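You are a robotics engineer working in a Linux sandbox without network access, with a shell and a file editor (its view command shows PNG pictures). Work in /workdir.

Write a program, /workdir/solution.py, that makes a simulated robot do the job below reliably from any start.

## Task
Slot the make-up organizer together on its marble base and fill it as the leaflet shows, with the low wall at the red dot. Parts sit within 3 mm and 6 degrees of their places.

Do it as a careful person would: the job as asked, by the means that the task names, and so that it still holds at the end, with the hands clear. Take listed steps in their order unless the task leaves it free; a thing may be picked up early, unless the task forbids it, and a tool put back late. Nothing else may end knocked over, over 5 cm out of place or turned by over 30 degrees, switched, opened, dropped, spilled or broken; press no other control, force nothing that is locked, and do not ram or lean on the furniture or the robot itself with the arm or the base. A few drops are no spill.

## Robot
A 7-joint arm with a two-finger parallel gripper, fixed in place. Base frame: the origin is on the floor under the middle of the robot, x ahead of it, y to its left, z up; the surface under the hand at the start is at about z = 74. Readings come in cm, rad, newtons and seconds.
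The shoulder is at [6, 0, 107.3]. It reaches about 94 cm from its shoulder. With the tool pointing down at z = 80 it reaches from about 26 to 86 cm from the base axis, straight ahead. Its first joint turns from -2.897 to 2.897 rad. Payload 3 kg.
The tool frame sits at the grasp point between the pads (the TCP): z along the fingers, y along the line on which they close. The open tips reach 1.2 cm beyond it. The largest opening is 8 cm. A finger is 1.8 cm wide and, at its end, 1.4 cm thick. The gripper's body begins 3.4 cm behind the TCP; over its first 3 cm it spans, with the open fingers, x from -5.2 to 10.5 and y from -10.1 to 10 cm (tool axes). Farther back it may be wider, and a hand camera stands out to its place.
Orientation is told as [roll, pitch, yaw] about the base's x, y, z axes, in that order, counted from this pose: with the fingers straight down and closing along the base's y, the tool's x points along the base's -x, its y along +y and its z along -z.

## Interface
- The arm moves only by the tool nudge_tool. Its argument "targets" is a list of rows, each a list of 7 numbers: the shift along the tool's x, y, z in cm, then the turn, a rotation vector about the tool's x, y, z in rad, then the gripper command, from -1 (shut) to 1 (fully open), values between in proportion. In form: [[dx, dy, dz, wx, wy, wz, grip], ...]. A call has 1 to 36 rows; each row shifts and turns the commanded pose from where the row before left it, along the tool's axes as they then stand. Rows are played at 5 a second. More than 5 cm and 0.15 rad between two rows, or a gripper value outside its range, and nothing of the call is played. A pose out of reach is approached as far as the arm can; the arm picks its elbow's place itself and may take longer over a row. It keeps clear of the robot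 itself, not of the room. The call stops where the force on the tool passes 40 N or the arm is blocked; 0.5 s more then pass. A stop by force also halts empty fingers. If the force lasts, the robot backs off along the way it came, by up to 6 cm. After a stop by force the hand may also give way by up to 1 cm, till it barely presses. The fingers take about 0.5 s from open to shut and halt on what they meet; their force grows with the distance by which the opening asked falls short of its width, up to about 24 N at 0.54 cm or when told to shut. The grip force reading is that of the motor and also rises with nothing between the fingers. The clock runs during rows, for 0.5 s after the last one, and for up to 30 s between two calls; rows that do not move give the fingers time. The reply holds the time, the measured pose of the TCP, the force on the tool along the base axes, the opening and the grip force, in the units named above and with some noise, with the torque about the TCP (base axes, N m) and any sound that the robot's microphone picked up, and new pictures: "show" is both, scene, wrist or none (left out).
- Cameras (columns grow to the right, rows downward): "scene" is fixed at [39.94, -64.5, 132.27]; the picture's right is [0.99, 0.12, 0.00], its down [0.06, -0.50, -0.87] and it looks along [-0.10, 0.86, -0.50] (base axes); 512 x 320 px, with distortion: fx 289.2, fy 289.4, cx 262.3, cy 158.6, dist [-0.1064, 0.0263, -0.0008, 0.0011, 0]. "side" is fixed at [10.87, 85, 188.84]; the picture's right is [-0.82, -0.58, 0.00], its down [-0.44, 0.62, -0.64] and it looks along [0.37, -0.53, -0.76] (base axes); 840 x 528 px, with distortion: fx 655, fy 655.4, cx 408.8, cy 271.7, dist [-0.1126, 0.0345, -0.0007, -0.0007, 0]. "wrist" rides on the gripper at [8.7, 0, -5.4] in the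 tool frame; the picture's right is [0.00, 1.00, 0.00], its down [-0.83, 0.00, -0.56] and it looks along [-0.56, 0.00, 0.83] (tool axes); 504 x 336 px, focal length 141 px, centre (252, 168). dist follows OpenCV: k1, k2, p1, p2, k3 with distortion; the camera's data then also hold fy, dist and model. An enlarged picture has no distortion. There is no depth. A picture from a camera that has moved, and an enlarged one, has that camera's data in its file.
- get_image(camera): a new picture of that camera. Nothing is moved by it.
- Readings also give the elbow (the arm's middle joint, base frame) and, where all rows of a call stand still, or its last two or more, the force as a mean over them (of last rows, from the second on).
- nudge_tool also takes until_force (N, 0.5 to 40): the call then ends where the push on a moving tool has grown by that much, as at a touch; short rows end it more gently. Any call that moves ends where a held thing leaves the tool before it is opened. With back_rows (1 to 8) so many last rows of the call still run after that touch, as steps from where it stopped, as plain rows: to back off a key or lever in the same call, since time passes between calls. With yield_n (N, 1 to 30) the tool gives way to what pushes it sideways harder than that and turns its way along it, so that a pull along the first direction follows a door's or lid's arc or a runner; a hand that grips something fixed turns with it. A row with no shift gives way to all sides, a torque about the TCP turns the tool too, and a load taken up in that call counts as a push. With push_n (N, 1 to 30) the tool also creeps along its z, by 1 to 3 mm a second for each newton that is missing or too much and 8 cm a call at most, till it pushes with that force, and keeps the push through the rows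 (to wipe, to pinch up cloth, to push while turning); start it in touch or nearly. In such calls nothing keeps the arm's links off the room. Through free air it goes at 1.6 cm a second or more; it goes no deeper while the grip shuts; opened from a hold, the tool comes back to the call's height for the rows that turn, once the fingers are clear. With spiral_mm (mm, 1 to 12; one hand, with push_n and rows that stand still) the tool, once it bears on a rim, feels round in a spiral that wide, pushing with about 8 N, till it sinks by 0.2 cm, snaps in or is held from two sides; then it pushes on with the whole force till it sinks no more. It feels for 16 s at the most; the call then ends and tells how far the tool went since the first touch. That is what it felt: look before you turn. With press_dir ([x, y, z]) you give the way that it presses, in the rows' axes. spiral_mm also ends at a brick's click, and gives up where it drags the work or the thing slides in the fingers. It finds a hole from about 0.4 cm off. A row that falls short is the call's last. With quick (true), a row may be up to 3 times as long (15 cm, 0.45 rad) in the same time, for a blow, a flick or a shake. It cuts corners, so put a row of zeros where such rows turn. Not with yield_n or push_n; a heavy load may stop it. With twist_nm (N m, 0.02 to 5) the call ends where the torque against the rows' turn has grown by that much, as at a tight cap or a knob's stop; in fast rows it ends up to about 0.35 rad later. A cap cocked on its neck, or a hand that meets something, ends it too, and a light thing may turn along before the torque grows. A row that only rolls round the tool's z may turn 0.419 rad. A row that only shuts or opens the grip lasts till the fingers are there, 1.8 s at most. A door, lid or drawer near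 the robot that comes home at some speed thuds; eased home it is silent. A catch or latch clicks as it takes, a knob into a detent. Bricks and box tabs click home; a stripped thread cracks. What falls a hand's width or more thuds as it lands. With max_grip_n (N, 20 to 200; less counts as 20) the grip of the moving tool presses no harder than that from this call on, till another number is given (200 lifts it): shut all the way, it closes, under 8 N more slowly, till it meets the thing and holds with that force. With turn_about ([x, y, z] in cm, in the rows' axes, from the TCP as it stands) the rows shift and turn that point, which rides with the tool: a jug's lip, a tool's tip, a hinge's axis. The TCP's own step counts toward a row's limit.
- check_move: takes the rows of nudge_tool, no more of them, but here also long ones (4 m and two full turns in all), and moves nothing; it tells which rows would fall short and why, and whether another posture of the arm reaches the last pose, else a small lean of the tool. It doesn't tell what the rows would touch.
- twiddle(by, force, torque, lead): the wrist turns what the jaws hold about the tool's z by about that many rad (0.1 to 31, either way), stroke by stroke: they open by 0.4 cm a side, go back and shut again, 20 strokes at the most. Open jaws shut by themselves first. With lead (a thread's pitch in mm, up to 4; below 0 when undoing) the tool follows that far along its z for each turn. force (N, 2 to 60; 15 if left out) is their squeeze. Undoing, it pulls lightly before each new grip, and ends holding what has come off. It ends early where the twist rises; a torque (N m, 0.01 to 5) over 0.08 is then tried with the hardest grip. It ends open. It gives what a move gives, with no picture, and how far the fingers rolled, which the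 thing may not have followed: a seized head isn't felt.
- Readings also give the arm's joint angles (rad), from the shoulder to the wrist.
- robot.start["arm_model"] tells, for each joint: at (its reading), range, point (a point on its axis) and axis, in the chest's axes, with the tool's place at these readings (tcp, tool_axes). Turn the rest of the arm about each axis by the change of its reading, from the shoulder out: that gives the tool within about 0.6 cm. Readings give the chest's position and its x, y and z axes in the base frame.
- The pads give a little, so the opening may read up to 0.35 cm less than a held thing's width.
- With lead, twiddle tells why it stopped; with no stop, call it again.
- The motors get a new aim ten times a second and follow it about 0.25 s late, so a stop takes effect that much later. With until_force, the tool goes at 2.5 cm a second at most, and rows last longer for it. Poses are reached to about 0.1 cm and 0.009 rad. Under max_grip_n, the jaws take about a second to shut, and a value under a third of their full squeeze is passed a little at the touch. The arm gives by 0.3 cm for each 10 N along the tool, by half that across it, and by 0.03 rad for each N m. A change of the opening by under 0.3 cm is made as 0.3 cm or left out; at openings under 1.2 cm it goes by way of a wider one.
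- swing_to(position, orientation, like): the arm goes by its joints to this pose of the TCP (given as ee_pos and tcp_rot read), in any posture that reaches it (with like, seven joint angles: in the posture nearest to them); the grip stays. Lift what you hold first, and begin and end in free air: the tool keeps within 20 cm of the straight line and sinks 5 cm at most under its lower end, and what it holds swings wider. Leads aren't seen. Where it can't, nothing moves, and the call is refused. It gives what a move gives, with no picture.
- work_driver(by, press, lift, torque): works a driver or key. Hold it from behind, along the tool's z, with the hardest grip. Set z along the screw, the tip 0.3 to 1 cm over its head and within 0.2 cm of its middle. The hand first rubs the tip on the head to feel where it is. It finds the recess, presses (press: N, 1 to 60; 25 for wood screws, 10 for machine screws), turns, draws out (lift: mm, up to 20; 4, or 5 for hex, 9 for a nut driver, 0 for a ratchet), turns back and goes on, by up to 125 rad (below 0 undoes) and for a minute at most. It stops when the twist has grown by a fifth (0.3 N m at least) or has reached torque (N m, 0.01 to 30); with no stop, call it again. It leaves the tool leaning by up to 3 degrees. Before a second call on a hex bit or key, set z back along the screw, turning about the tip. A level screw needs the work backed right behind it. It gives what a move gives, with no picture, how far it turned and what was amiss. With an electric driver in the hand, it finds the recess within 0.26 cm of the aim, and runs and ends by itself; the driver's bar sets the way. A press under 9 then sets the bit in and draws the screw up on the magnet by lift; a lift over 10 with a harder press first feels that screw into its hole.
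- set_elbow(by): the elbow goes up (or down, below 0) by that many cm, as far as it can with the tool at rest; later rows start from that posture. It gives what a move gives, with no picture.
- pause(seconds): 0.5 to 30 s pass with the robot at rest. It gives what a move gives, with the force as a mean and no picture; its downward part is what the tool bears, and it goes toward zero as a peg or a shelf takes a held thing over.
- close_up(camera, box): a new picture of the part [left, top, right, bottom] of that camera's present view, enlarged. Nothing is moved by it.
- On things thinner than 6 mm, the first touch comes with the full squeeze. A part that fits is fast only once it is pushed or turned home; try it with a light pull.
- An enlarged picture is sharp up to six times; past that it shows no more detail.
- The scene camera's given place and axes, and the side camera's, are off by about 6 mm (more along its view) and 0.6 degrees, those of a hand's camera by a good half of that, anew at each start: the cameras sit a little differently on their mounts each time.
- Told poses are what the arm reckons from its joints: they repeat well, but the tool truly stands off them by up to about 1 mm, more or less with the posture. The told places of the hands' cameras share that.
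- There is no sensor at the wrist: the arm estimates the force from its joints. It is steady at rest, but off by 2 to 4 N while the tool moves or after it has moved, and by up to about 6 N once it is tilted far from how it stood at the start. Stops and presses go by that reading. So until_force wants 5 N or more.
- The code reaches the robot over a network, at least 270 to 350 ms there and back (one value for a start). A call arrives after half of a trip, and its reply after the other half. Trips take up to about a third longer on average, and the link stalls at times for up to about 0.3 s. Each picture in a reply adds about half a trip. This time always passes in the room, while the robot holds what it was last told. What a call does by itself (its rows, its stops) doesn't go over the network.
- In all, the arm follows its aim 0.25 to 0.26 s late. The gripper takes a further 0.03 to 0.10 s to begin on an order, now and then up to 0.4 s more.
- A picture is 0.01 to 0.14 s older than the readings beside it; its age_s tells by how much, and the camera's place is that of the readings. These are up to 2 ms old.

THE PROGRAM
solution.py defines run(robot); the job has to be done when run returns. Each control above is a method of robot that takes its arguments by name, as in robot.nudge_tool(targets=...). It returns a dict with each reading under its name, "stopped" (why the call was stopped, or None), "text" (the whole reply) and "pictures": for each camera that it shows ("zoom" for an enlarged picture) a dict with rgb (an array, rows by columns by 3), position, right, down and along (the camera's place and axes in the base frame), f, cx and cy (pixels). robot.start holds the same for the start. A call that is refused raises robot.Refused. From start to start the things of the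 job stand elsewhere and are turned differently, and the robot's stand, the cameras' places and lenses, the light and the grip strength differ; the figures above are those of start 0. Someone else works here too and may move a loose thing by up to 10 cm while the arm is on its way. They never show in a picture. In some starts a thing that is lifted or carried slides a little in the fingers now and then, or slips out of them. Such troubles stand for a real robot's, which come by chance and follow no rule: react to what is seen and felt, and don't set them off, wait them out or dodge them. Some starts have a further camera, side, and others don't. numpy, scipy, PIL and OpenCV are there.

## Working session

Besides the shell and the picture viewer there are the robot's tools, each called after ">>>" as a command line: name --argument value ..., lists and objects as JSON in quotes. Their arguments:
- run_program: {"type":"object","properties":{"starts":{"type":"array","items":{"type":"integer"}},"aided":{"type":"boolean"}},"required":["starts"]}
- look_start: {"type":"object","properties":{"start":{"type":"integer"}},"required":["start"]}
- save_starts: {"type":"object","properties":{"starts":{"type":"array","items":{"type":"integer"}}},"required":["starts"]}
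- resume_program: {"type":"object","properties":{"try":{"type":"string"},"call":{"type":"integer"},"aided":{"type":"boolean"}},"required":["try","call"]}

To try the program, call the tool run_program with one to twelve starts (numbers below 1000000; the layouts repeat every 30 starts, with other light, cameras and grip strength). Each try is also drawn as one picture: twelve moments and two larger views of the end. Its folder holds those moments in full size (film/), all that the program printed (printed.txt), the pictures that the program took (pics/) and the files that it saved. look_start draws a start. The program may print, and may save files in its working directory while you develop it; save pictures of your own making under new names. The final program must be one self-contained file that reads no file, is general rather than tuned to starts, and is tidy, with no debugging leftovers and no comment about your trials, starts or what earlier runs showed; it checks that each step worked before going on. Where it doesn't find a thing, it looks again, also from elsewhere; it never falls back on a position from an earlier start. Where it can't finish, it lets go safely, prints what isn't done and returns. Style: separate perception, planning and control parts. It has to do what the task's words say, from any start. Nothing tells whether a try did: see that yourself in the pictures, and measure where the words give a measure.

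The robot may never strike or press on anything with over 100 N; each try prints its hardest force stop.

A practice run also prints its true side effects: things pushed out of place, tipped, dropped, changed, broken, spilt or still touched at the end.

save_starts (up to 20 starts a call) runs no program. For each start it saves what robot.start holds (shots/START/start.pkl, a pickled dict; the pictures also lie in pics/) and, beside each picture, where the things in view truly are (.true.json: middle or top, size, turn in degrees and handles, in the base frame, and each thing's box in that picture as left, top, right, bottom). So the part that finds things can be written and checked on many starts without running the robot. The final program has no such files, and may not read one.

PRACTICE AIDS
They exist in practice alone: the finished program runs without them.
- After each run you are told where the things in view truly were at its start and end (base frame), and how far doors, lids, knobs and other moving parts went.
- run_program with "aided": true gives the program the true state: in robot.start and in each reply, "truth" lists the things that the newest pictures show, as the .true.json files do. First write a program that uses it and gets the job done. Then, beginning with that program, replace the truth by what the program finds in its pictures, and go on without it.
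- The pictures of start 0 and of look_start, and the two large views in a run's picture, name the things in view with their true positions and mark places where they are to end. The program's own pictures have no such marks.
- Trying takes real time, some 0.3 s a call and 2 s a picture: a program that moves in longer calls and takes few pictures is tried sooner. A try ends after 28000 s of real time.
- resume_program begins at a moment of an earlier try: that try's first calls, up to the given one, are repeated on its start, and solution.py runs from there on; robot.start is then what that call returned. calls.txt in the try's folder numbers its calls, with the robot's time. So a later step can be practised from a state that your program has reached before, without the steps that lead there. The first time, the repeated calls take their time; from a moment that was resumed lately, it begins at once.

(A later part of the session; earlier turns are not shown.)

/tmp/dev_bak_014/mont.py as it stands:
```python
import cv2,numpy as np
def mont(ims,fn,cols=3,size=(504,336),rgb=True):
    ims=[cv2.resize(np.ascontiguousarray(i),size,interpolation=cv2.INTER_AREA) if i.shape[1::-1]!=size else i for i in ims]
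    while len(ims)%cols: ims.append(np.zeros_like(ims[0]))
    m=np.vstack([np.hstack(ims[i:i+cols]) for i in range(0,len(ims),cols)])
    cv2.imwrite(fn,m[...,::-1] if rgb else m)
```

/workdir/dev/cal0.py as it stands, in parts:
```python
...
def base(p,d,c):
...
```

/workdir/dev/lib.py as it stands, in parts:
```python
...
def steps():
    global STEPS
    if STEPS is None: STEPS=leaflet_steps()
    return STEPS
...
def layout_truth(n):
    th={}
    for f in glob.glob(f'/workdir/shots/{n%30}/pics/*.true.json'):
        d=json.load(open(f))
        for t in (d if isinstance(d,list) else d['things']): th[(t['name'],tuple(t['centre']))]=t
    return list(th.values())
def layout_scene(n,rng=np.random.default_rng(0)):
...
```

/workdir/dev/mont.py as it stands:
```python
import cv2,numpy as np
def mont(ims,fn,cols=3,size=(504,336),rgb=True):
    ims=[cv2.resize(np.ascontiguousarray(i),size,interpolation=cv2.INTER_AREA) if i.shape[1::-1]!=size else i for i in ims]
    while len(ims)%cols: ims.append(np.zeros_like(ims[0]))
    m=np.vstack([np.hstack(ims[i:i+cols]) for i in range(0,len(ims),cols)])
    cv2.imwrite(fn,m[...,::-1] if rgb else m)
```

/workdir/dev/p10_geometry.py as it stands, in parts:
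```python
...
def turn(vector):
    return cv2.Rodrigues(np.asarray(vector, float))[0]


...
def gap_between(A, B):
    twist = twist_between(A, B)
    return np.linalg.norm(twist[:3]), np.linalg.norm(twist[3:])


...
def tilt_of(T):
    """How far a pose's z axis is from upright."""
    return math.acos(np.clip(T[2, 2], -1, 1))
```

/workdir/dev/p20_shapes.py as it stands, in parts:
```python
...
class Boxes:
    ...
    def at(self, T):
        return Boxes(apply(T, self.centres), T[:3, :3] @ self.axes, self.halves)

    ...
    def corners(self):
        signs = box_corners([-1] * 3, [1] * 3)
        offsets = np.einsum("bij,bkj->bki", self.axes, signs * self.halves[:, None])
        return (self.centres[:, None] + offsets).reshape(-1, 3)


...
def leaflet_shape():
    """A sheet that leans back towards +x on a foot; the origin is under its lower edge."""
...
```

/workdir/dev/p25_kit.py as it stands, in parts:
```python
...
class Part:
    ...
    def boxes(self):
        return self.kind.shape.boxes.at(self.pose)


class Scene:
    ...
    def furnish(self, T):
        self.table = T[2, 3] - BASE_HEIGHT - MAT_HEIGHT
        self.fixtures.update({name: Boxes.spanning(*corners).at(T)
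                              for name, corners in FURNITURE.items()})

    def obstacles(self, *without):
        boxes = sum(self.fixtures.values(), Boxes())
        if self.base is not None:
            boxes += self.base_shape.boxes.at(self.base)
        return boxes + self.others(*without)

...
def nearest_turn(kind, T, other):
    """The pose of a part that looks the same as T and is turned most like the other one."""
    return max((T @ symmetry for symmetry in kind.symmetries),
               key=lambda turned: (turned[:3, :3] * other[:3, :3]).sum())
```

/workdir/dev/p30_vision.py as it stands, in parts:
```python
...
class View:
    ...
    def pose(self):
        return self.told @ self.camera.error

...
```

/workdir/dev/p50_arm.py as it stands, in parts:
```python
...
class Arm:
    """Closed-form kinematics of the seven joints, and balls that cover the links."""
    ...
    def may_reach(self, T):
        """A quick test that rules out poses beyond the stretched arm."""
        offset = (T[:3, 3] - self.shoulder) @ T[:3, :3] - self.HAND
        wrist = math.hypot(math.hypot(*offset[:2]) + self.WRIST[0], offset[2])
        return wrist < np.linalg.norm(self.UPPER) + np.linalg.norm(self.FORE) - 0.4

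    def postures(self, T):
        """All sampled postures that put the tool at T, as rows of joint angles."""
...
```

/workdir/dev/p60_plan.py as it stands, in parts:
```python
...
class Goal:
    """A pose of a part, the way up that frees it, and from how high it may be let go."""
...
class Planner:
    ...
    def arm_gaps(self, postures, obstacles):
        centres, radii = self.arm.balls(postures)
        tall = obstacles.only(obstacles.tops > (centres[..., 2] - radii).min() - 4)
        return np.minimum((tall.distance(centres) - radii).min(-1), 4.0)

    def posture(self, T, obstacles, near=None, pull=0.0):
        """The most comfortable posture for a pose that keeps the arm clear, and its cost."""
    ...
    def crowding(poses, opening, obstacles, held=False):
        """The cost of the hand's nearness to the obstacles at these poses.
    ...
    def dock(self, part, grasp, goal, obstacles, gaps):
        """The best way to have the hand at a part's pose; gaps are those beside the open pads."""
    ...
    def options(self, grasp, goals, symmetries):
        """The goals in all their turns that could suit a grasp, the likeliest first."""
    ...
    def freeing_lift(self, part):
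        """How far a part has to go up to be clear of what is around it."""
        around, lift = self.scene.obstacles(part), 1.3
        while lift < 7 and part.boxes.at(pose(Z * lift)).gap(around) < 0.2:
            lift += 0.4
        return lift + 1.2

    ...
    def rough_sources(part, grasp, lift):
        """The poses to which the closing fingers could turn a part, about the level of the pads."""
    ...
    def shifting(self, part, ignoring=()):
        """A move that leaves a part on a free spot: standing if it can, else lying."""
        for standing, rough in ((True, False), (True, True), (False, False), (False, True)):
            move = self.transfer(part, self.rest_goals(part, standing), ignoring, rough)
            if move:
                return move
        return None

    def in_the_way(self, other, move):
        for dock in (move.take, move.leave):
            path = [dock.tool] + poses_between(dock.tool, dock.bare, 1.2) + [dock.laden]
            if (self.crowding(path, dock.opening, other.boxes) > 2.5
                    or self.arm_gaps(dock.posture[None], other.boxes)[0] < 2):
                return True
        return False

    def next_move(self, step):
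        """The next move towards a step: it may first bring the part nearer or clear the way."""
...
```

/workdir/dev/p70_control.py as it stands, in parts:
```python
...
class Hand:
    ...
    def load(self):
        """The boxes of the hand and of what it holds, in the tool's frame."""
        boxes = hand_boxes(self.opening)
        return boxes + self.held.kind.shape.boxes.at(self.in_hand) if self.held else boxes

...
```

View /workdir/runs/018_start150/film.png

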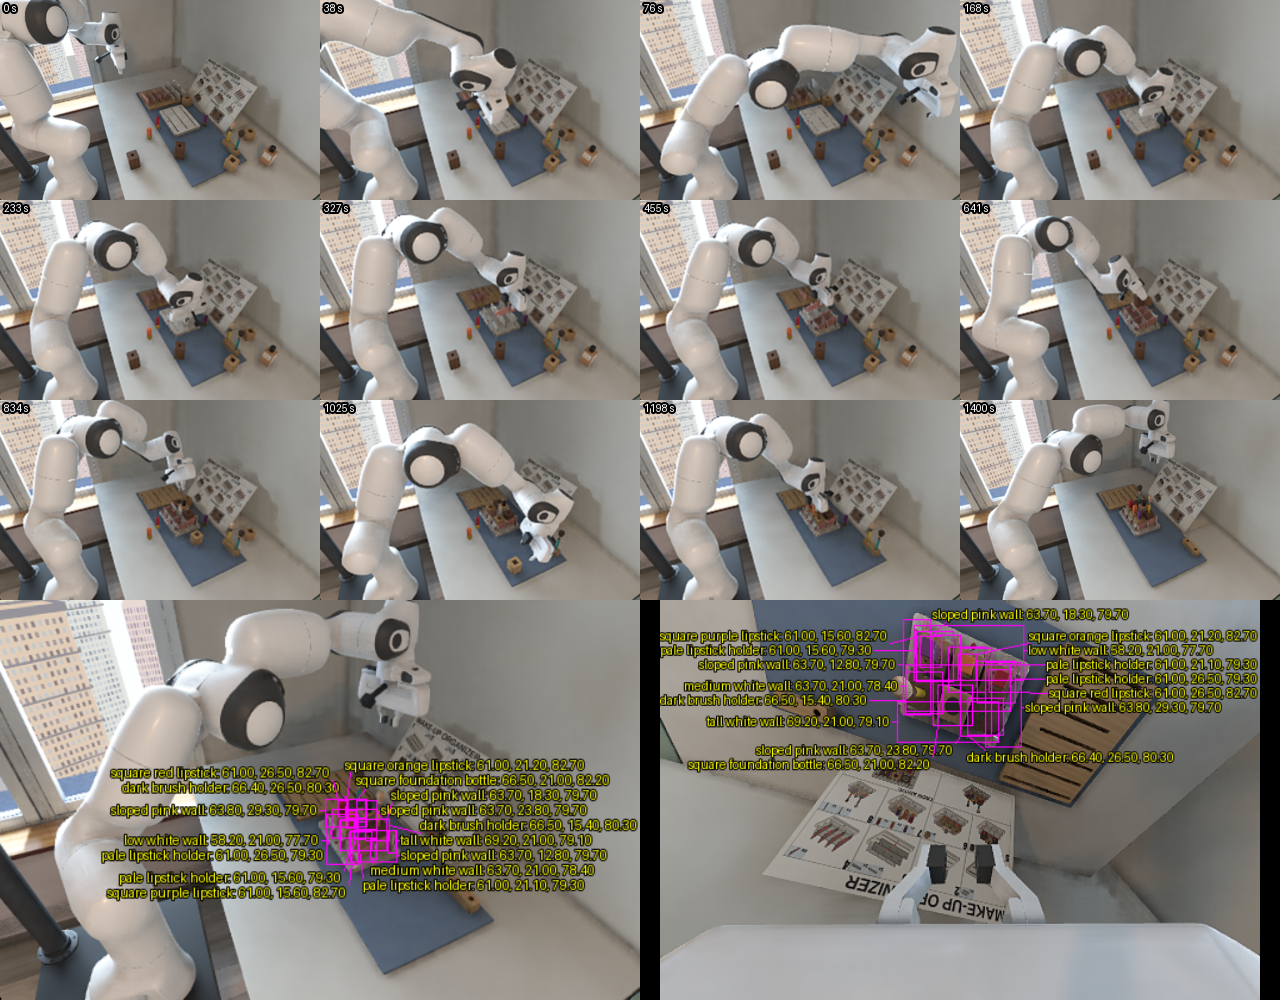

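```bash
cd /workdir/dev; cat lib.py t21.py t32.py; sed -n 1,25p ../runs/018_start156/log.txt | cut -c1-200
```

```text
import pickle,sys,glob,os,time
sys.path.insert(0,'/workdir/dev')
for _f in sorted(glob.glob('/workdir/dev/p[0-9][0-9]_*.py')): exec(compile(open(_f).read(),_f,'exec'))
from mont import mont
def toolpose(p,e): return pose(p,Rotation.from_euler('xyz',e).as_matrix()@TOOL_DOWN)
NOMINAL=pose([8.7,0,-5.32],np.array([[0,1,0],[-.8290,0,-.5592],[-.5592,0,.8290]]).T)
def dataset(path):
    D=pickle.load(open(path,'rb')); P=D['pics']
    cam=Camera('wrist',dict(P[1],f=141.4,cx=252,cy=168),toolpose(P[1]['ee'],P[1]['rot']))
    V={}
    for p in P:
        v=View(p,cam,(finger_boxes(p['opening'])+HAND_BODY).at(toolpose(p['ee'],p['rot']))); v.raw=p; V.setdefault(p['tag'],[]).append(v)
    return cam,V,D
def draw(view,items,cover=None,col=(0,255,0)):
    im=view.rgb.copy()
    for shape,T in items:
        P,_=visible_edges(shape,T,view,cover if cover is not None else Boxes())
        for u in view.project(P)[0]: cv2.circle(im,tuple(int(round(v*16)) for v in u),8,col,-1,cv2.LINE_AA,4)
    return im
SETS=sorted(glob.glob('/workdir/runs/00[89]_start*/data.pkl'))
def truth_shape(t,cache={}):
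    n=t['name']
    if n not in cache:
        cache[n]=(white_wall_shape(t['size'][2]) if 'white' in n else pink_wall_shape() if 'pink' in n else
          holder_shape(5.4,'pale',rectangle(1.06,1.06)) if 'pale' in n else holder_shape(7.4,'dark',circle(.66,count=16)) if 'dark' in n else
          bottle_shape() if 'bottle' in n else lipstick_shape(n.split()[1]))
    return cache[n]
def truth_pose(t): return pose(t['centre'],turn(Z*math.radians(t['yaw'])))
import json
def site_fixtures(scene,o):
    o=np.array([o[0]-63.6,o[1]-21,0])
    S=lambda a,b: Boxes.spanning(np.add(a,o),np.add(b,o))
    a=math.atan2(15.7,26.2)
    scene.fixtures.update(mat=S([48.9,-18,74],[80.1,60,74.8]),rack=S([50.55,36.3,74.8],[78.8,57.7,75.9]),stand=S([75.45,-14,74.8],[78.75,-4,77.8]),
      leaflet=Boxes(np.array([89.85+.3,22.2,87.1])+o,turn(Y*a),[.4,21.3,15.4]),wall=S([103.5,-150,74],[110,150,200]))
STEPS=None
def steps():
    global STEPS
    if STEPS is None: STEPS=leaflet_steps()
    return STEPS
def kind_of(n):
    K={s.kind.name:s.kind for s in steps()}; w=n.split()
    return K[f'{w[0]} wall' if 'white' in n else 'pink wall' if 'pink' in n else f'{w[0]} holder' if 'holder' in n else 'bottle' if 'bottle' in n else f'{w[1]} lipstick' if 'lipstick' in n else n]
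def layout_truth(n):
    th={}
    for f in glob.glob(f'/workdir/shots/{n%30}/pics/*.true.json'):
        d=json.load(open(f))
        for t in (d if isinstance(d,list) else d['things']): th[(t['name'],tuple(t['centre']))]=t
    return list(th.values())
def layout_scene(n,rng=np.random.default_rng(0)):
    T=layout_truth(n); low=[t for t in T if 'low' in t['name']][0]['centre']; o=[low[0]-5.3,low[1]-26]
    sc=Scene(74); sc.base=pose([*o,76.6]); site_fixtures(sc,o)
    for t in T:
        P=truth_pose(t)
        if t['tilt']>45: P=P@pose(rotation=turn(Y*math.pi/2) if rng.random()<.5 else turn(X*math.pi/2))
        sc.parts.append(Part(kind_of(t['name']),P))
    sc.parts+=[Part(kind_of('teal brush'),pose([o[0]+13.55,o[1]-33,82.65])),Part(kind_of('yellow brush'),pose([o[0]+13.55,o[1]-27,82.65]))]
    return sc
def LOG(*a): print(*a,flush=True)
np.set_printoptions(precision=2,suppress=True,linewidth=200)
def setup(si):
    cal=pickle.load(open('/workdir/dev/cal.pkl','rb'))
    s=SETS[si]; cam,V,D=dataset(s); cam.error,B=cal[s]; n=int(s.split('start')[1].split('/')[0])
    P=apply(B,np.random.default_rng(0).uniform([-7,-10,0],[7,10,0],(300,3)))
    cam.cast=np.median(np.concatenate([tints(sample(v.rgb,v.project(P)[0][None])[0]) for v in V['base']]),0)*[1,1,0]
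    return cam,V,D,B,n
def undump(path):
    D=pickle.load(open(path,'rb')); out=[]
    for d in D['views']:
        cam=Camera.__new__(Camera); cam.told_mount,cam.error,cam.cast=d['mount'],d['error'],d['cast']
        v=View.__new__(View); v.rgb=cv2.imdecode(d['rgb'],1); v.camera=cam; v.f=d['f']; v.centre=d['centre']; v.told=d['told']; v.robot=Boxes(**d['robot']); v.likeness=None; v._tensors={}; out.append(v)
    D['views']=out
    if 'cover' in D: D['cover']=Boxes(**D['cover'])
    return D
def drop_scene(n,run='017'):
    D=undump(glob.glob(f'/workdir/runs/{run}_start{n}/d*_drop.pkl')[0]); sc=Scene(D['table']); sc.base=D['base']; sc.fixtures={k:Boxes(**v) for k,v in D['fixtures'].items()}; sc.slots=D['slots']
    K={s.kind.name:s.kind for s in steps()}
    for name,T,k in D['parts']:
        p=Part(K[name],T); p.step=None if k is None else steps()[k]; sc.parts.append(p)
    return sc,K[D['kind']],D
from lib import *
for n in map(int,sys.argv[1:]):
    st=pickle.load(open(f'../shots/{n}/start.pkl','rb')); sc=layout_scene(n); sc.furnish(sc.base); sc.fixtures.pop('wall'); sc.fixtures['leaflet']=leaflet_shape().boxes.at(sc.base@pose([18.6,-1+(n%5-2)*1.3,-2.6]))
    sc.parts=[p for p in sc.parts if p.boxes.gap(sc.fixtures['leaflet'])>-.5 or print('overlap',p.kind.name) or 1]
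    pl=Planner(Arm(st),sc); t0=time.time(); out=[]; LOG=lambda *a:None
    import lib; lib.LOG=lambda *a:None
    for s in steps():
        for k in range(6):
            t1=time.time(); m=pl.next_move(s)
            if m is None: out.append('FAIL:'+s.kind.name+str([p.pose[:2,3].round().tolist() for p in sc.loose() if p.kind is s.kind])); p=[p for p in sc.loose() if p.kind is s.kind][0]; p.pose=sc.seat(s); p.step=s; break
            p=m.part; c=m.grasp.cost+m.take.cost+m.leave.cost
            if not m.step or m.take.goal.actual is not None or c>12: out.append('%s%s%s(%.0f,%.0fs)'%('' if m.step else '>',p.kind.name[:4],'~' if m.take.goal.actual is not None else '',c,time.time()-t1))
            p.pose=m.leave.goal.pose; p.step=m.step; p.handy=tilt_of(p.pose)<.1
            if m.step: break
        else: out.append('LOOP'+s.kind.name)
    print(n,'%.0fs'%(time.time()-t0),*out,flush=True)
from lib import *
import lib
n=int(sys.argv[1]); name=sys.argv[2]
st=pickle.load(open(f'../shots/{n}/start.pkl','rb'))
for t in layout_truth(n):
    if t['centre'][0]>75 and 'wall' not in t['name']: print(t['name'],t['centre'],t['yaw'],t['tilt'])
for dy in (-4,-1,2):
  sc=layout_scene(n); sc.furnish(sc.base); sc.fixtures.pop('wall'); sc.fixtures['leaflet']=leaflet_shape().boxes.at(sc.base@pose([18.6,dy,-2.6]))
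  pl=Planner(Arm(st),sc)
  p=max((p for p in sc.parts if p.kind.name==name),key=lambda p:np.hypot(*p.pose[:2,3]))
  print(dy,'base',sc.base[:2,3],'leaflet gap %.2f'%p.boxes.gap(sc.fixtures['leaflet']))
  for ign in ((),[q for q in sc.parts if not q.kind.flat]):
    m=pl.shifting(p,ign)
    if m: print('  ign',len(ign),'pad',m.grasp.tool[:3,3],'tilt %.0f'%(180-math.degrees(tilt_of(m.take.tool))),'angle %.2f'%gap_between(p.pose,nearest_turn(p.kind,m.take.goal.pose,p.pose))[1],'cost %.1f'%m.take.cost,[q.kind.name for q in ign if q is not p and pl.in_the_way(q,m)])
    else: print('  ign',len(ign),None)
  18 spotted [68.768  5.822 76.594] 0.86
  33 base [68.653  5.984 76.496] 0.92 [ 0.221 -0.007 -0.336  0.001 -0.    -0.002]
  73 room 0.96 [ 0.224  0.386  0.261  0.01  -0.013 -0.001]
 103 furniture [-0.056  0.024  0.01  -0.    -0.     0.001] 0.57 leaflet [17.454 -0.052 -2.536  0.001  0.001 -0.001] 0.44
 136 walls p 0.93 0.83 p 0.94 0.82 p 0.99 0.85 p 0.99 0.81 l 0.67 0.64 m 0.81 0.69 t 0.80 0.70
 265   rejected yellow brush [ 82.142 -20.997  82.648] 0.90 0.68 gap -2.13
 265   rejected teal brush [ 82.108 -26.986  82.693] 0.95 0.68 gap -2.65
 265   rejected teal brush [ 82.113 -26.984  82.68 ] 0.95 0.68 gap -2.64
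 265   rejected teal brush [ 82.113 -26.943  84.82 ] 0.74 0.45 gap -1.79
 265   found bottle [ 82.485 -43.403  76.414] tilt 91 c0.94 e0.76
 265   found dark holder [41.281 -0.928 77.653] tilt 0 c0.85 e0.89
 265   found dark holder [ 69.156 -38.018  77.673] tilt 0 c0.93 e0.78
 265   found pale holder [ 69.812 -21.109  77.509] tilt 0 c0.63 e0.79
 265   found yellow brush [ 82.142 -20.997  82.648] tilt 0 c0.90 e0.68
 265   found teal brush [ 82.1   -26.988  82.745] tilt 0 c0.88 e0.66
 265   found orange lipstick [ 55.762 -22.769  78.513] tilt 1 c0.82 e0.82
 265   found red lipstick [ 56.759 -30.873  78.554] tilt 1 c0.81 e0.75
 265   found purple lipstick [ 91.04  -22.924  77.786] tilt 1 c0.67 e0.76
 281   found pale holder [53.333 -0.721 77.284] tilt 15 c0.64 e0.85
 307   review dark holder c0.95 e0.79 [ 0.009 -0.039 -0.061 -0.001  0.005  0.006]
 307   review pale holder c0.53 e0.79 [ 0.067 -0.025 -0.104 -0.002 -0.005 -0.002]
 309   review yellow brush c0.94 e0.43 [ 5.043  2.409 -2.691  1.018  1.269  1.834]
 309   review orange lipstick c0.81 e0.84 [ 0.033  0.048 -0.046  0.008 -0.004 -0.001]
 310   review red lipstick c0.83 e0.78 [ 0.002 -0.029 -0.043 -0.008  0.014 -0.02 ]
 310   review pale holder c0.60 e0.86 [ 0.033  0.049 -0.07  -0.003  0.002 -0.008]
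```

```bash
cd /workdir; grep -n "==\|TROUBLE\|refused\|no route" runs/018_start153/log.txt | cut -c1-200 | sed -n 1,200p | tail -50; echo; grep -h "==" runs/018_start*/log.txt | grep -v "cost [01]\.[0-9] [01]\.[0-9]" | grep -v wall | cut -c1-190 | head -60
```

```text
154: 885 == pale holder to seat  from [62.58  -4.445 77.48 ] to [65.749 20.904 79.122] pad [0.  0.  2.7] tilts 0 0 cost 0.0 2.3
169: 946 == red lipstick to seat  from [45.816  8.131 77.727] to [65.763 26.411 82.511] pad [0.  0.  2.9] tilts 1 0 cost 0.2 0.0
181: 990 == orange lipstick to seat  from [50.271  0.109 75.047] to [65.744 20.911 82.522] pad [0.86 0.   2.75] tilts 30 60 cost 2.2 3.3
182: 994   refused [ 0.129 -0.044  0.295  2.244  0.016  0.941 -2.726] [-2.111  1.294  2.056  2.886 -1.479  1.101  0.952]
183: 995   refused [-0.972  0.597  1.159  2.569 -0.705  1.    -0.906] [-2.111  1.294  2.056  2.886 -1.479  1.101  0.952]
184: 996   refused [-1.546  0.918  1.613  2.73  -1.073  1.028  0.014] [-2.111  1.294  2.056  2.886 -1.479  1.101  0.952]
185: 998   refused [-1.836  1.091  1.84   2.812 -1.272  1.051  0.483] [-2.111  1.294  2.056  2.886 -1.479  1.101  0.952]
188:1007 TROUBLE the arm found no way
189:1008 == orange lipstick to seat  from [50.217  0.17  75.036] to [65.744 20.911 82.522] pad [0.86 0.   2.75] tilts 30 60 cost 2.3 3.3
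190:1010   refused [ 0.019  0.227  0.007  1.874 -0.031  1.417  0.023] [-2.232  1.084  2.104  2.905 -1.421  0.868  0.952]
191:1011   refused [-1.065  0.611  1.016  2.396 -0.682  1.112  0.454] [-2.232  1.084  2.104  2.905 -1.421  0.868  0.952]
192:1012   refused [-1.651  0.808  1.562  2.656 -1.026  0.956  0.688] [-2.232  1.084  2.104  2.905 -1.421  0.868  0.952]
193:1013   refused [-1.943  0.937  1.836  2.779 -1.213  0.908  0.815] [-2.232  1.084  2.104  2.905 -1.421  0.868  0.952]
196:1023 TROUBLE the arm found no way
197:1025 == orange lipstick to seat  from [50.234  0.204 75.036] to [65.744 20.911 82.522] pad [0.86 0.   2.75] tilts 30 60 cost 2.2 3.3
198:1027   refused [-0.38   0.051  0.36   2.115  0.01   1.353 -0.012] [-2.15   1.25   2.025  2.901 -1.495  1.016  0.952]
199:1028   refused [-1.232  0.602  1.164  2.512 -0.698  1.154  0.436] [-2.15   1.25   2.025  2.901 -1.495  1.016  0.952]
200:1029   refused [-1.689  0.888  1.597  2.707 -1.072  1.059  0.677] [-2.15   1.25   2.025  2.901 -1.495  1.016  0.952]
201:1030   refused [-1.923  1.054  1.815  2.803 -1.267  1.028  0.805] [-2.15   1.25   2.025  2.901 -1.495  1.016  0.952]
204:1039 TROUBLE the arm found no way
205:1040 == orange lipstick to seat  from [50.217  0.167 75.058] to [65.744 20.911 82.522] pad [0.86 0.   2.75] tilts 30 60 cost 2.2 3.3
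206:1042   refused [ 0.03   0.234 -0.028  1.866  0.002  1.426 -0.005] [-2.214  1.11   2.084  2.903 -1.435  0.893  0.952]
207:1043   refused [-1.052  0.627  0.991  2.393 -0.674  1.127  0.443] [-2.214  1.11   2.084  2.903 -1.435  0.893  0.952]
208:1044   refused [-1.634  0.827  1.538  2.653 -1.025  0.976  0.681] [-2.214  1.11   2.084  2.903 -1.435  0.893  0.952]
209:1045   refused [-1.929  0.953  1.817  2.779 -1.223  0.925  0.815] [-2.214  1.11   2.084  2.903 -1.435  0.893  0.952]
212:1055 TROUBLE the arm found no way
213:1059 == orange lipstick to seat  from [50.209  0.161 75.035] to [65.744 20.911 82.522] pad [0.86 0.   2.75] tilts 30 60 cost 2.2 3.3
214:1061   refused [-0.007  0.223  0.037  1.878 -0.037  1.415  0.021] [-2.18   1.189  2.051  2.901 -1.463  0.96   0.952]
215:1062   refused [-1.052  0.66   1.007  2.395 -0.707  1.155  0.45 ] [-2.18   1.189  2.051  2.901 -1.463  0.96   0.952]
216:1063   refused [-1.614  0.878  1.527  2.653 -1.054  1.019  0.686] [-2.18   1.189  2.051  2.901 -1.463  0.96   0.952]
217:1064   refused [-1.902  1.016  1.794  2.779 -1.25   0.976  0.817] [-2.18   1.189  2.051  2.901 -1.463  0.96   0.952]
220:1072 TROUBLE the arm found no way
221:1074 == orange lipstick to seat  from [50.238  0.18  75.019] to [65.744 20.911 82.522] pad [0.86 0.   2.75] tilts 30 60 cost 2.2 3.3
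222:1076   refused [-0.3    0.051  0.279  2.114  0.009  1.354 -0.009] [-2.151  1.248  2.024  2.9   -1.493  1.014  0.952]
223:1077   refused [-1.185  0.6    1.117  2.512 -0.698  1.152  0.44 ] [-2.151  1.248  2.024  2.9   -1.493  1.014  0.952]
224:1078   refused [-1.672  0.888  1.573  2.71  -1.073  1.049  0.684] [-2.151  1.248  2.024  2.9   -1.493  1.014  0.952]
225:1079   refused [-1.916  1.049  1.805  2.806 -1.274  1.014  0.813] [-2.151  1.248  2.024  2.9   -1.493  1.014  0.952]
228:1087 TROUBLE the arm found no way
229:1089 == orange lipstick to seat  from [50.223  0.178 75.05 ] to [65.744 20.911 82.522] pad [0.86 0.   2.75] tilts 30 60 cost 2.1 3.3
230:1093   refused [-2.122  1.306  2.145  2.857 -1.37   1.122  0.913] [-1.665  0.782  1.266  2.77  -2.32   0.59   1.632]
233:1106   no route [47.53  0.33 78.32]
234:1110   refused [-1.606  0.787  1.278  2.686 -2.194  0.571  1.548] [-0.879 -0.375  0.562  2.813 -1.922 -0.356  1.752]
235:1111   refused [-1.223  0.202  0.904  2.747 -2.059  0.105  1.651] [-0.879 -0.375  0.562  2.813 -1.922 -0.356  1.752]
236:1114   refused [-0.909 -0.382  0.592  2.813 -1.911 -0.367  1.744] [ 0.236  0.259  0.115  2.174 -2.33   0.446 -0.608]
237:1114   refused [-0.909 -0.382  0.592  2.813 -1.911 -0.367  1.744] [-0.336 -0.062  0.353  2.493 -2.12   0.04   0.568]
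238:1115   refused [-0.909 -0.382  0.592  2.813 -1.911 -0.367  1.744] [-0.623 -0.222  0.473  2.653 -2.016 -0.164  1.156]
249:1146 == purple lipstick to seat  from [64.136  6.266 78.573] to [65.726 15.411 82.533] pad [0.  0.  2.9] tilts 1 0 cost 0.0 0.1
261:1191 == teal brush to seat  from [ 82.008 -12.064  82.596] to [71.256 26.401 87.319] pad [ 0.212  0.    -0.788] tilts 44 45 cost 1.3 1.4
264:1206   refused [-0.478  0.733  0.25   1.272  0.672  1.117  1.438] [ 0.683  0.497 -0.111  1.587 -0.697  1.407 -1.008]
277:1242 == yellow brush to seat  from [82.036 -6.073 82.516] to [71.219 15.401 87.341] pad [ 0.212  0.    -0.788] tilts 45 45 cost 1.3 1.3

1060 == pale holder aside rough from [91.404 -6.915 76.672] to [ 54.387 -10.643  77.38 ] pad [-1.615  0.     2.677] tilts 23 22 cost 13.9 0.8
1117 == pale holder to seat  from [ 54.399 -10.644  77.45 ] to [60.884 20.981 79.235] pad [0.  0.  2.7] tilts 2 0 cost 0.0 2.3
1135 == pale holder to seat  from [ 54.406 -10.887  77.485] to [60.884 20.981 79.235] pad [0.  0.  2.7] tilts 0 0 cost 0.0 2.3
 729 == yellow brush aside  from [ 77.218 -25.959  82.677] to [ 35.265 -51.733  74.744] pad [-0.838  0.     3.183] tilts 53 35 cost 2.2 2.2
 781 == teal brush aside  from [ 77.211 -31.953  82.751] to [35.265 46.267 74.906] pad [-0.812  0.     3.212] tilts 45 42 cost 1.3 3.0
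 830 == dark holder aside rough from [ 89.44  -26.869  77.637] to [ 42.375 -22.623  77.584] pad [-0.183  0.     3.138] tilts 38 38 cost 5.7 2.2
1067 == pale holder to seat  from [ 69.436 -43.353  76.7  ] to [60.969  1.02  79.23 ] pad [-0.039  0.     2.697] tilts 8 7 cost 0.0 2.5
1229 == teal brush to seat  from [35.27  46.34  74.958] to [66.431  6.525 87.452] pad [-0.86  0.    3.15] tilts 27 60 cost 0.6 2.3
 885 == pale holder to seat  from [62.58  -4.445 77.48 ] to [65.749 20.904 79.122] pad [0.  0.  2.7] tilts 0 0 cost 0.0 2.3
 990 == orange lipstick to seat  from [50.271  0.109 75.047] to [65.744 20.911 82.522] pad [0.86 0.   2.75] tilts 30 60 cost 2.2 3.3
1008 == orange lipstick to seat  from [50.217  0.17  75.036] to [65.744 20.911 82.522] pad [0.86 0.   2.75] tilts 30 60 cost 2.3 3.3
1025 == orange lipstick to seat  from [50.234  0.204 75.036] to [65.744 20.911 82.522] pad [0.86 0.   2.75] tilts 30 60 cost 2.2 3.3
1040 == orange lipstick to seat  from [50.217  0.167 75.058] to [65.744 20.911 82.522] pad [0.86 0.   2.75] tilts 30 60 cost 2.2 3.3
1059 == orange lipstick to seat  from [50.209  0.161 75.035] to [65.744 20.911 82.522] pad [0.86 0.   2.75] tilts 30 60 cost 2.2 3.3
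1074 == orange lipstick to seat  from [50.238  0.18  75.019] to [65.744 20.911 82.522] pad [0.86 0.   2.75] tilts 30 60 cost 2.2 3.3
1089 == orange lipstick to seat  from [50.223  0.178 75.05 ] to [65.744 20.911 82.522] pad [0.86 0.   2.75] tilts 30 60 cost 2.1 3.3
 752 == yellow brush aside  from [ 77.025 -20.918  82.585] to [35.118 41.249 74.63 ] pad [-0.838  0.     3.183] tilts 52 35 cost 2.1 2.7
 809 == teal brush aside  from [ 77.022 -26.9    82.581] to [ 35.118 -46.751  74.792] pad [-0.812  0.     3.212] tilts 45 42 cost 1.3 2.7
 854 == dark holder to seat  from [ 89.615 -25.66   77.561] to [66.253  0.553 80.156] pad [1.712 0.    3.512] tilts 45 45 cost 3.6 2.3
1124 == pale holder to seat  from [ 72.149 -32.811  77.295] to [60.761  6.058 79.147] pad [0.  0.  2.7] tilts 0 0 cost 0.0 2.3
1208 == orange lipstick to seat  from [ 44.869 -23.706  75.126] to [60.76   6.063 82.547] pad [-0.812  0.     2.812] tilts 44 45 cost 1.9 2.5
1300 == teal brush to seat  from [ 35.197 -46.699  74.747] to [66.266 11.563 87.341] pad [-0.86  0.    3.15] tilts 27 60 cost 0.9 2.3
 915 == pale holder to seat  from [88.103 -6.946 76.554] to [60.858 21.083 79.265] pad [1.539 0.    2.697] tilts 8 8 cost 4.9 2.5
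 947 == pale holder to seat  from [ 70.322 -20.248  77.452] to [60.864  5.971 79.228] pad [-0.039  0.     2.697] tilts 8 7 cost 0.2 2.5
 700 == dark holder to seat  from [ 81.437 -34.378  78.118] to [71.309  0.559 80.168] pad [-1.65  0.    3.16] tilts 37 30 cost 2.0 0.6
 901 == yellow brush aside  from [ 82.076 -20.911  82.58 ] to [ 40.137 -40.674  74.613] pad [-0.838  0.     3.183] tilts 52 35 cost 2.0 1.8
 948 == teal brush aside  from [ 82.097 -26.906  82.619] to [ 44.137 -18.674  74.775] pad [-0.812  0.     3.212] tilts 45 42 cost 1.2 2.5
 993 == pale holder to seat  from [ 90.484 -27.057  76.531] to [65.802  6.05  79.159] pad [-1.65  0.    2.66] tilts 31 30 cost 3.4 3.6
1185 == teal brush to seat  from [ 44.222 -18.679  74.754] to [71.275 11.556 87.374] pad [-0.86  0.    3.15] tilts 26 60 cost 0.5 2.4
 926 == pale holder to seat  from [ 87.341 -13.172  76.617] to [60.896 15.957 79.168] pad [0.078 0.    2.69 ] tilts 14 15 cost 2.6 2.7
 967 == red lipstick to seat  from [ 48.138 -28.265  74.87 ] to [60.882 21.457 82.57 ] pad [0.86 0.   2.75] tilts 29 60 cost 0.8 3.2
1091 == purple lipstick to seat  from [44.539 19.933 74.897] to [60.896 10.457 82.567] pad [-0.812  0.     2.812] tilts 45 45 cost 2.8 2.3
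 911 == pale holder to seat  from [76.877 13.476 77.449] to [60.912 10.955 79.2  ] pad [0.  0.  2.7] tilts 0 0 cost 0.0 2.3
 709 == dark holder aside rough from [ 86.752 -25.705  77.623] to [ 36.333 -40.709  77.483] pad [1.578 0.    3.59 ] tilts 15 15 cost 6.0 0.8
 951 == pale holder to seat  from [ 72.095 -32.796  76.629] to [60.9   10.967 79.193] pad [0.  0.  2.7] tilts 1 0 cost 0.0 2.3
1096 == orange lipstick aside rough from [ 78.644 -25.894  78.534] to [ 52.373 -18.669  78.283] pad [0.115 0.    2.877] tilts 23 22 cost 3.4 0.7
```

```bash
cd /workdir; ls runs/018_start156 | tail -20; ls runs/018_start156/pics | tail -5; python3 - <<'E'
import cv2,glob,numpy as np
fs=sorted(glob.glob('/workdir/runs/018_start156/pics/*.png'))[-3:]
ims=[cv2.imread(f) for f in fs]; h=max(i.shape[0] for i in ims)
cv2.imwrite('/workdir/pics/a.png',np.hstack([cv2.copyMakeBorder(i,0,h-i.shape[0],0,0,0) for i in ims]))
E
python3 - <<'E'
import sys; sys.path.insert(0,'/workdir/dev')
from lib import *
for t in layout_truth(6):
    if 'bottle' in t['name']: print(t)
E
```

```text
v047_pre.jpg
v048_held.jpg
v049_hover.jpg
v050_hover.jpg
v051_done.jpg
v052_pre.jpg
v053_held.jpg
v054_hover.jpg
v055_hover.jpg
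v056_done.jpg
v057_pre.jpg
v058_held.jpg
v059_hover.jpg
v060_hover.jpg
v061_done.jpg
v062_pre.jpg
v063_held.jpg
v064_hover.jpg
v065_hover.jpg
v066_done.jpg
566_zoom.png
569_zoom.json
569_zoom.png
572_zoom.json
572_zoom.png
{'name': 'square foundation bottle', 'centre': [82.6, -43.4, 76.4], 'size': [4.8, 4.8, 11.2], 'yaw': -95.0, 'tilt': 90, 'foot_top_z': [74.0, 78.8], 'box': [447, 322, 467, 328]}
```

View /workdir/pics/a.png

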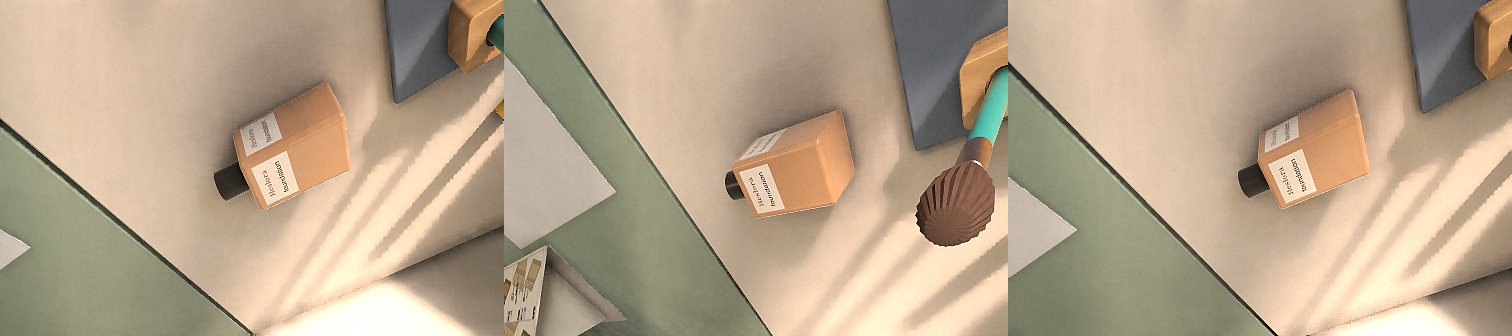

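```bash
cd /workdir/dev; export OMP_NUM_THREADS=1 OPENBLAS_NUM_THREADS=1; cat > t36.py <<'E'
from lib import *
import lib
st=pickle.load(open('../shots/6/start.pkl','rb'))
sc=layout_scene(6); sc.furnish(sc.base); sc.fixtures.pop('wall'); sc.fixtures['leaflet']=leaflet_shape().boxes.at(sc.base@pose([17.45,0,-2.6]))
p=[p for p in sc.parts if p.kind.name=='bottle'][0]
p.pose=pose([82.485,-43.403,76.414],turn(Z*math.radians(float(sys.argv[1])))@turn(Y*math.pi/2))
sc.parts=[q for q in sc.parts if q.kind.name!='dark holder' and not q.kind.flat]
pl=Planner(Arm(st),sc); print(pl.arm.shoulder, sc.fixtures['table'].corners().min(0),sc.fixtures['table'].corners().max(0))
ign=[q for q in sc.parts if not q.kind.flat]
ob=sc.obstacles(p,*ign); lift=pl.freeing_lift(p); print('lift',lift)
import collections
C=collections.Counter()
for g in p.kind.grasps:
    for goal in pl.options(g,pl.rough_sources(p,g,lift)+[Goal(p.pose,lift)],p.kind.symmetries):
        tool=goal.pose@g.tool
        if not pl.arm.may_reach(tool): C['reach']+=1; continue
        if not np.isfinite(pl.crowding([tool],g.width+2.2,ob)):
            C['crowd']+=1; why=[k for k,v in sc.fixtures.items() if not np.isfinite(pl.crowding([tool],g.width+2.2,v))]; C[str(why)]+=1; continue
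        q,c=pl.posture(tool,ob)
        if q is None: C['posture']+=1; Q=pl.arm.postures(tool); print('   nopost',len(Q),(Q[:,3]-pl.arm.straight).max() if len(Q) else 0, pl.arm_gaps(Q,ob).max() if len(Q) else 0); continue
        d=pl.dock(p,g,goal,ob,(1.6,1.1))
        print(g.tool[:3,3],'tilt %.0f'%(180-math.degrees(tilt_of(tool))),'ang %.2f'%gap_between(p.pose,nearest_turn(p.kind,goal.pose,p.pose))[1],'c %.1f'%c,q,d and '%.1f'%d.cost)
print(C)
m=pl.shifting(p,ign); print(m and (m.take.cost,[q.kind.name for q in ign if q is not p and pl.in_the_way(q,m)]))
print(pl.next_move(steps()[9]))
E
python3 t36.py -95 2>&1 | cut -c1-250 | tail -60
```

```text
[ 1.65  0.   -3.06] tilt 60 ang 0.52 c 1.9 [-0.22  1.38 -0.47  0.88 -1.03  0.42 -1.29] None
[ 1.65  0.   -3.06] tilt 60 ang 0.68 c 1.7 [-0.22  1.38 -0.55  0.91 -1.1   0.22 -1.25] None
[ 1.61  0.   -3.08] tilt 68 ang 0.35 c 5.9 [-0.24  1.46 -0.34  0.71 -1.19  0.73 -1.17] None
[ 1.61  0.   -3.08] tilt 68 ang 0.52 c 3.1 [-0.2   1.4  -0.49  0.87 -1.27  0.48 -1.05] None
[ 1.61  0.   -3.08] tilt 68 ang 0.68 c 1.9 [-0.53  1.32  0.15  0.91 -2.05  0.57 -0.97] None
[-1.74  0.   -2.98] tilt 38 ang 0.52 c 2.6 [-0.3   1.39 -0.32  0.77 -0.3   0.56  1.07] 2.7
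[-1.74  0.   -2.98] tilt 38 ang 0.68 c 1.5 [-0.31  1.34 -0.31  0.88 -0.24  0.41  0.87] None
[-1.76  0.   -2.95] tilt 30 ang 0.68 c 3.0 [-0.36  1.39 -0.24  0.72 -0.12  0.6   0.71] None
[ 0.26  0.   -4.45] tilt 30 ang 0.68 c 2.7 [-0.36  1.39 -0.19  0.75 -0.2   0.58 -2.37] None
[ 0.24  0.   -4.48] tilt 38 ang 0.52 c 2.4 [-0.26  1.4  -0.37  0.79 -0.26  0.54 -2.05] 2.4
[ 0.24  0.   -4.48] tilt 38 ang 0.68 c 1.4 [-0.27  1.36 -0.35  0.9  -0.2   0.39 -2.25] None
[ 0.21  0.   -4.51] tilt 45 ang 0.35 c 4.2 [-0.15  1.52 -0.64  0.69 -0.16  0.64 -1.81] 5.0
[ 0.21  0.   -4.51] tilt 45 ang 0.52 c 1.8 [-0.23  1.39 -0.41  0.87 -0.49  0.44 -1.81] 2.2
[ 0.21  0.   -4.51] tilt 45 ang 0.68 c 1.2 [-0.3   1.34 -0.32  0.94 -0.62  0.29 -1.89] None
[ 0.18  0.   -4.54] tilt 52 ang 0.68 c 1.7 [-0.4   1.33 -0.15  0.9  -1.25  0.35 -1.45] None
[-0.26  0.   -4.45] tilt 30 ang 0.68 c 2.7 [-0.34  1.39 -0.23  0.76 -0.14  0.57  0.75] None
[ 1.76  0.   -4.45] tilt 30 ang 0.68 c 2.0 [-0.32  1.35 -0.26  0.81 -0.11  0.57 -2.41] None
[ 1.74  0.   -4.48] tilt 38 ang 0.52 c 1.8 [-0.26  1.35 -0.36  0.84 -0.28  0.53 -2.05] 1.8
[ 1.74  0.   -4.48] tilt 38 ang 0.68 c 1.1 [-0.27  1.31 -0.34  0.94 -0.22  0.39 -2.25] None
[ 1.71  0.   -4.51] tilt 45 ang 0.35 c 2.9 [-0.21  1.42 -0.45  0.75 -0.42  0.64 -1.73] 2.9
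[ 1.71  0.   -4.51] tilt 45 ang 0.52 c 1.3 [-0.19  1.35 -0.46  0.92 -0.41  0.42 -1.85] 1.3
[ 1.71  0.   -4.51] tilt 45 ang 0.68 c 0.8 [-0.19  1.33 -0.47  1.01 -0.32  0.25 -2.05] None
[ 1.68  0.   -4.54] tilt 52 ang 0.35 c 2.5 [-0.18  1.42 -0.48  0.8  -0.62  0.61 -1.53] 3.1
[ 1.68  0.   -4.54] tilt 52 ang 0.52 c 1.3 [-0.17  1.36 -0.52  0.95 -0.67  0.38 -1.57] 1.6
[ 1.68  0.   -4.54] tilt 52 ang 0.68 c 1.0 [-0.2   1.33 -0.5   1.   -0.77  0.2  -1.61] None
[ 1.65  0.   -4.56] tilt 60 ang 0.68 c 1.3 [-0.17  1.36 -0.58  0.96 -1.11  0.21 -1.21] None
[-1.74  0.   -4.48] tilt 38 ang 0.52 c 1.8 [-0.24  1.36 -0.39  0.85 -0.23  0.53  1.07] 3.9
[-1.74  0.   -4.48] tilt 38 ang 0.68 c 1.1 [-0.25  1.32 -0.36  0.95 -0.18  0.38  0.87] None
[-1.76  0.   -4.45] tilt 30 ang 0.68 c 2.0 [-0.33  1.34 -0.23  0.81 -0.15  0.57  0.75] None
Counter({'reach': 2155, 'crowd': 64, "['table', 'mat', 'stand']": 34, "['table', 'mat']": 16, "['mat']": 6, "['stand']": 4, "['mat', 'stand']": 4})
(np.float64(4.580981390658053), ['pale holder', 'pale holder', 'teal brush', 'yellow brush'])
  blockers ['pale holder', 'pale holder', 'teal brush', 'yellow brush']
Move(part=<lib.Part object at 0x7f28b58ec410>, grasp=Grasp(tool=array([[-1. ,  0. ,  0. ,  0. ],
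       [ 0. ,  1. ,  0. ,  0. ],
       [ 0. ,  0. , -1. ,  2.3],
       [ 0. ,  0. ,  0. ,  1. ]]), width=np.float64(4.8), cost=0, held=False), take=Dock(tool=array([[ -0.99,  -0.1 ,   0.  ,  63.  ],
       [ -0.1 ,   0.99,   0.  , -22.1 ],
       [  0.  ,   0.  ,  -1.  ,  79.8 ],
       [  0.  ,   0.  ,   0.  ,   1.  ]]), bare=array([[ -0.99,  -0.1 ,   0.  ,  63.  ],
       [ -0.1 ,   0.99,   0.  , -22.1 ],
       [  0.  ,   0.  ,  -1.  ,  86.8 ],
       [  0.  ,   0.  ,   0.  ,   1.  ]]), laden=array([[ -0.99,  -0.1 ,   0.  ,  63.  ],
       [ -0.1 ,   0.99,   0.  , -22.1 ],
       [  0.  ,   0.  ,  -1.  ,  82.3 ],
       [  0.  ,   0.  ,   0.  ,   1.  ]]), posture=array([-0.35,  0.61, -0.02,  1.97,  0.02,  0.56, -0.49]), opening=np.float64(7.0), cost=np.float64(0.0002417844147556305), goal=Goal(pose=array([[  0.99,  -0.1 ,   0.  ,  63.  ],
       [  0.1 ,   0.99,   0.  , -22.1 ],
       [  0.  ,   0.  ,   1.  ,  77.5 ],
       [  0.  ,   0.  ,   0.  ,   1.  ]]), lift=2.5, drop=0.0, cost=np.float64(0.0), actual=None)), leave=Dock(tool=array([[ -0.65,  -0.76,   0.  ,  41.36],
       [ -0.76,   0.65,   0.  , -35.64],
       [  0.  ,   0.  ,  -1.  ,  79.  ],
       [  0.  ,   0.  ,   0.  ,   1.  ]]), bare=array([[ -0.65,  -0.76,   0.  ,  41.36],
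       [ -0.76,   0.65,   0.  , -35.64],
       [  0.  ,   0.  ,  -1.  ,  86.  ],
       [  0.  ,   0.  ,   0.  ,   1.  ]]), laden=array([[ -0.65,  -0.76,   0.  ,  41.36],
       [ -0.76,   0.65,   0.  , -35.64],
       [  0.  ,   0.  ,  -1.  ,  81.5 ],
       [  0.  ,   0.  ,   0.  ,   1.  ]]), posture=array([-0.79,  0.42,  0.  ,  2.37, -0.  ,  0.35, -1.65]), opening=np.float64(5.6), cost=np.float64(0.327037565667845), goal=Goal(pose=array([[  0.65,  -0.76,   0.  ,  41.36],
       [  0.76,   0.65,   0.  , -35.64],
       [  0.  ,   0.  ,   1.  ,  76.7 ],
       [  0.  ,   0.  ,   0.  ,   1.  ]]), lift=2.5, drop=0.0, cost=np.float64(0.3270368148688659), actual=None)), step=None)
```

>>> save_starts --starts '[156]'

```text
shots/156: start.pkl, pics/000_scene.true.json, pics/000_wrist.true.json, pics/000_side.true.json
```

```bash
cd /workdir; sed -n 25,45p runs/018_start156/log.txt | cut -c1-200; python3 - <<'E'
import pickle,glob
for f in sorted(glob.glob('/workdir/shots/*/start.pkl')):
    s=pickle.load(open(f,'rb')); print(f.split('/')[3],s['chest position'],s['arm_model']['point'][0],end=' | ')
E
```

```text
 310   review pale holder c0.60 e0.86 [ 0.033  0.049 -0.07  -0.003  0.002 -0.008]
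 320   rejected pale holder [ 34.807 -64.799  86.11 ] 0.57 0.38 gap 3.00
 335   review bottle c0.94 e0.78 [ 0.057 -0.093 -0.191 -0.001  0.006 -0.001]
 335   review yellow brush c0.89 e0.70 [-4.951 -2.372  2.606 -0.926 -1.295 -1.76 ]
 335   review teal brush c0.96 e0.71 [ 0.092  0.008 -0.061  0.003 -0.004 -0.001]
 336   review purple lipstick c0.84 e0.78 [ 0.138 -0.018 -0.103 -0.003 -0.01   0.   ]
 348   review pink wall c0.97 e0.82 [ 0.063 -0.002 -0.021  0.003  0.015 -0.   ]
 348   review low wall c0.73 e0.61 [ 0.027  0.023 -0.     0.002  0.004  0.006]
 348   review medium wall c0.79 e0.58 [ 0.135  0.061 -0.05  -0.004 -0.03  -0.001]
 348   review tall wall c0.75 e0.56 [ 0.118  0.056 -0.096 -0.006 -0.013 -0.001]
 349   review pale holder c0.70 e0.85 [-0.076 -0.012 -0.011  0.017  0.005  0.003]
 349   review yellow brush c0.95 e0.70 [-0.158 -0.036  0.152 -0.006 -0.    -0.002]
 349   review teal brush c0.98 e0.73 [-0.091 -0.082 -0.027 -0.01   0.003 -0.   ]
 349   review purple lipstick c0.78 e0.83 [-0.065 -0.085 -0.01   0.01   0.02  -0.009]
 360   review pink wall c0.99 e0.58 [ 0.034 -0.109  0.106 -0.007  0.001  0.003]
 361   review pink wall c0.99 e0.60 [ 0.04  -0.152  0.209 -0.002 -0.035  0.009]
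 361   review pink wall c0.99 e0.61 [ 0.034 -0.128  0.186 -0.003 -0.025  0.005]
 361   review pink wall c0.99 e0.59 [ 0.085 -0.046  0.003 -0.008  0.     0.006]
 361   review dark holder c0.74 e0.85 [-0.008 -0.02   0.006 -0.007  0.002 -0.012]
 361   review pale holder c0.59 e0.80 [ 0.143 -0.147 -0.019  0.002 -0.002  0.003]
 362   review orange lipstick c0.83 e0.86 [-0.03  -0.062  0.036  0.004  0.006  0.004]
0 [-0.01, 0.01, 107.28] [6.0, 0.0, 0.0] | 1 [0.0, -0.0, 107.31] [6.0, 0.0, 0.0] | 10 [0.0, -0.0, 107.31] [6.0, 0.0, 0.0] | 11 [-0.01, 0.01, 107.3] [6.0, 0.0, 0.0] | 12 [0.02, -0.01, 107.3] [6.0, 0.0, 0.0] | 13 [-0.02, 0.02, 107.3] [6.0, 0.0, 0.0] | 14 [0.01, -0.01, 107.31] [6.0, 0.0, 0.0] | 15 [-0.01, -0.0, 107.31] [6.0, 0.0, 0.0] | 156 [-0.01, 0.01, 107.3] [6.0, 0.0, 0.0] | 16 [0.01, 0.0, 107.31] [6.0, 0.0, 0.0] | 17 [0.0, 0.0, 107.29] [6.0, 0.0, 0.0] | 18 [0.0, 0.01, 107.3] [6.0, 0.0, 0.0] | 19 [-0.0, -0.01, 107.3] [6.0, 0.0, 0.0] | 2 [-0.02, 0.0, 107.29] [6.0, 0.0, 0.0] | 20 [-0.0, -0.01, 107.3] [6.0, 0.0, 0.0] | 21 [-0.01, 0.02, 107.29] [6.0, 0.0, 0.0] | 22 [0.0, -0.0, 107.3] [6.0, 0.0, 0.0] | 23 [-0.01, -0.01, 107.34] [6.0, 0.0, 0.0] | 24 [0.02, 0.0, 107.31] [6.0, 0.0, 0.0] | 25 [0.0, 0.01, 107.3] [6.0, 0.0, 0.0] | 26 [0.01, 0.01, 107.3] [6.0, 0.0, 0.0] | 27 [-0.01, -0.01, 107.28] [6.0, 0.0, 0.0] | 28 [0.01, -0.01, 107.3] [6.0, 0.0, 0.0] | 29 [0.01, -0.01, 107.3] [6.0, 0.0, 0.0] | 3 [0.0, -0.01, 107.29] [6.0, 0.0, 0.0] | 4 [-0.01, -0.02, 107.31] [6.0, 0.0, 0.0] | 5 [0.01, -0.0, 107.29] [6.0, 0.0, 0.0] | 6 [0.0, -0.02, 107.3] [6.0, 0.0, 0.0] | 7 [-0.0, -0.0, 107.3] [6.0, 0.0, 0.0] | 8 [0.01, 0.01, 107.32] [6.0, 0.0, 0.0] | 9 [0.02, -0.0, 107.31] [6.0, 0.0, 0.0] | 
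```

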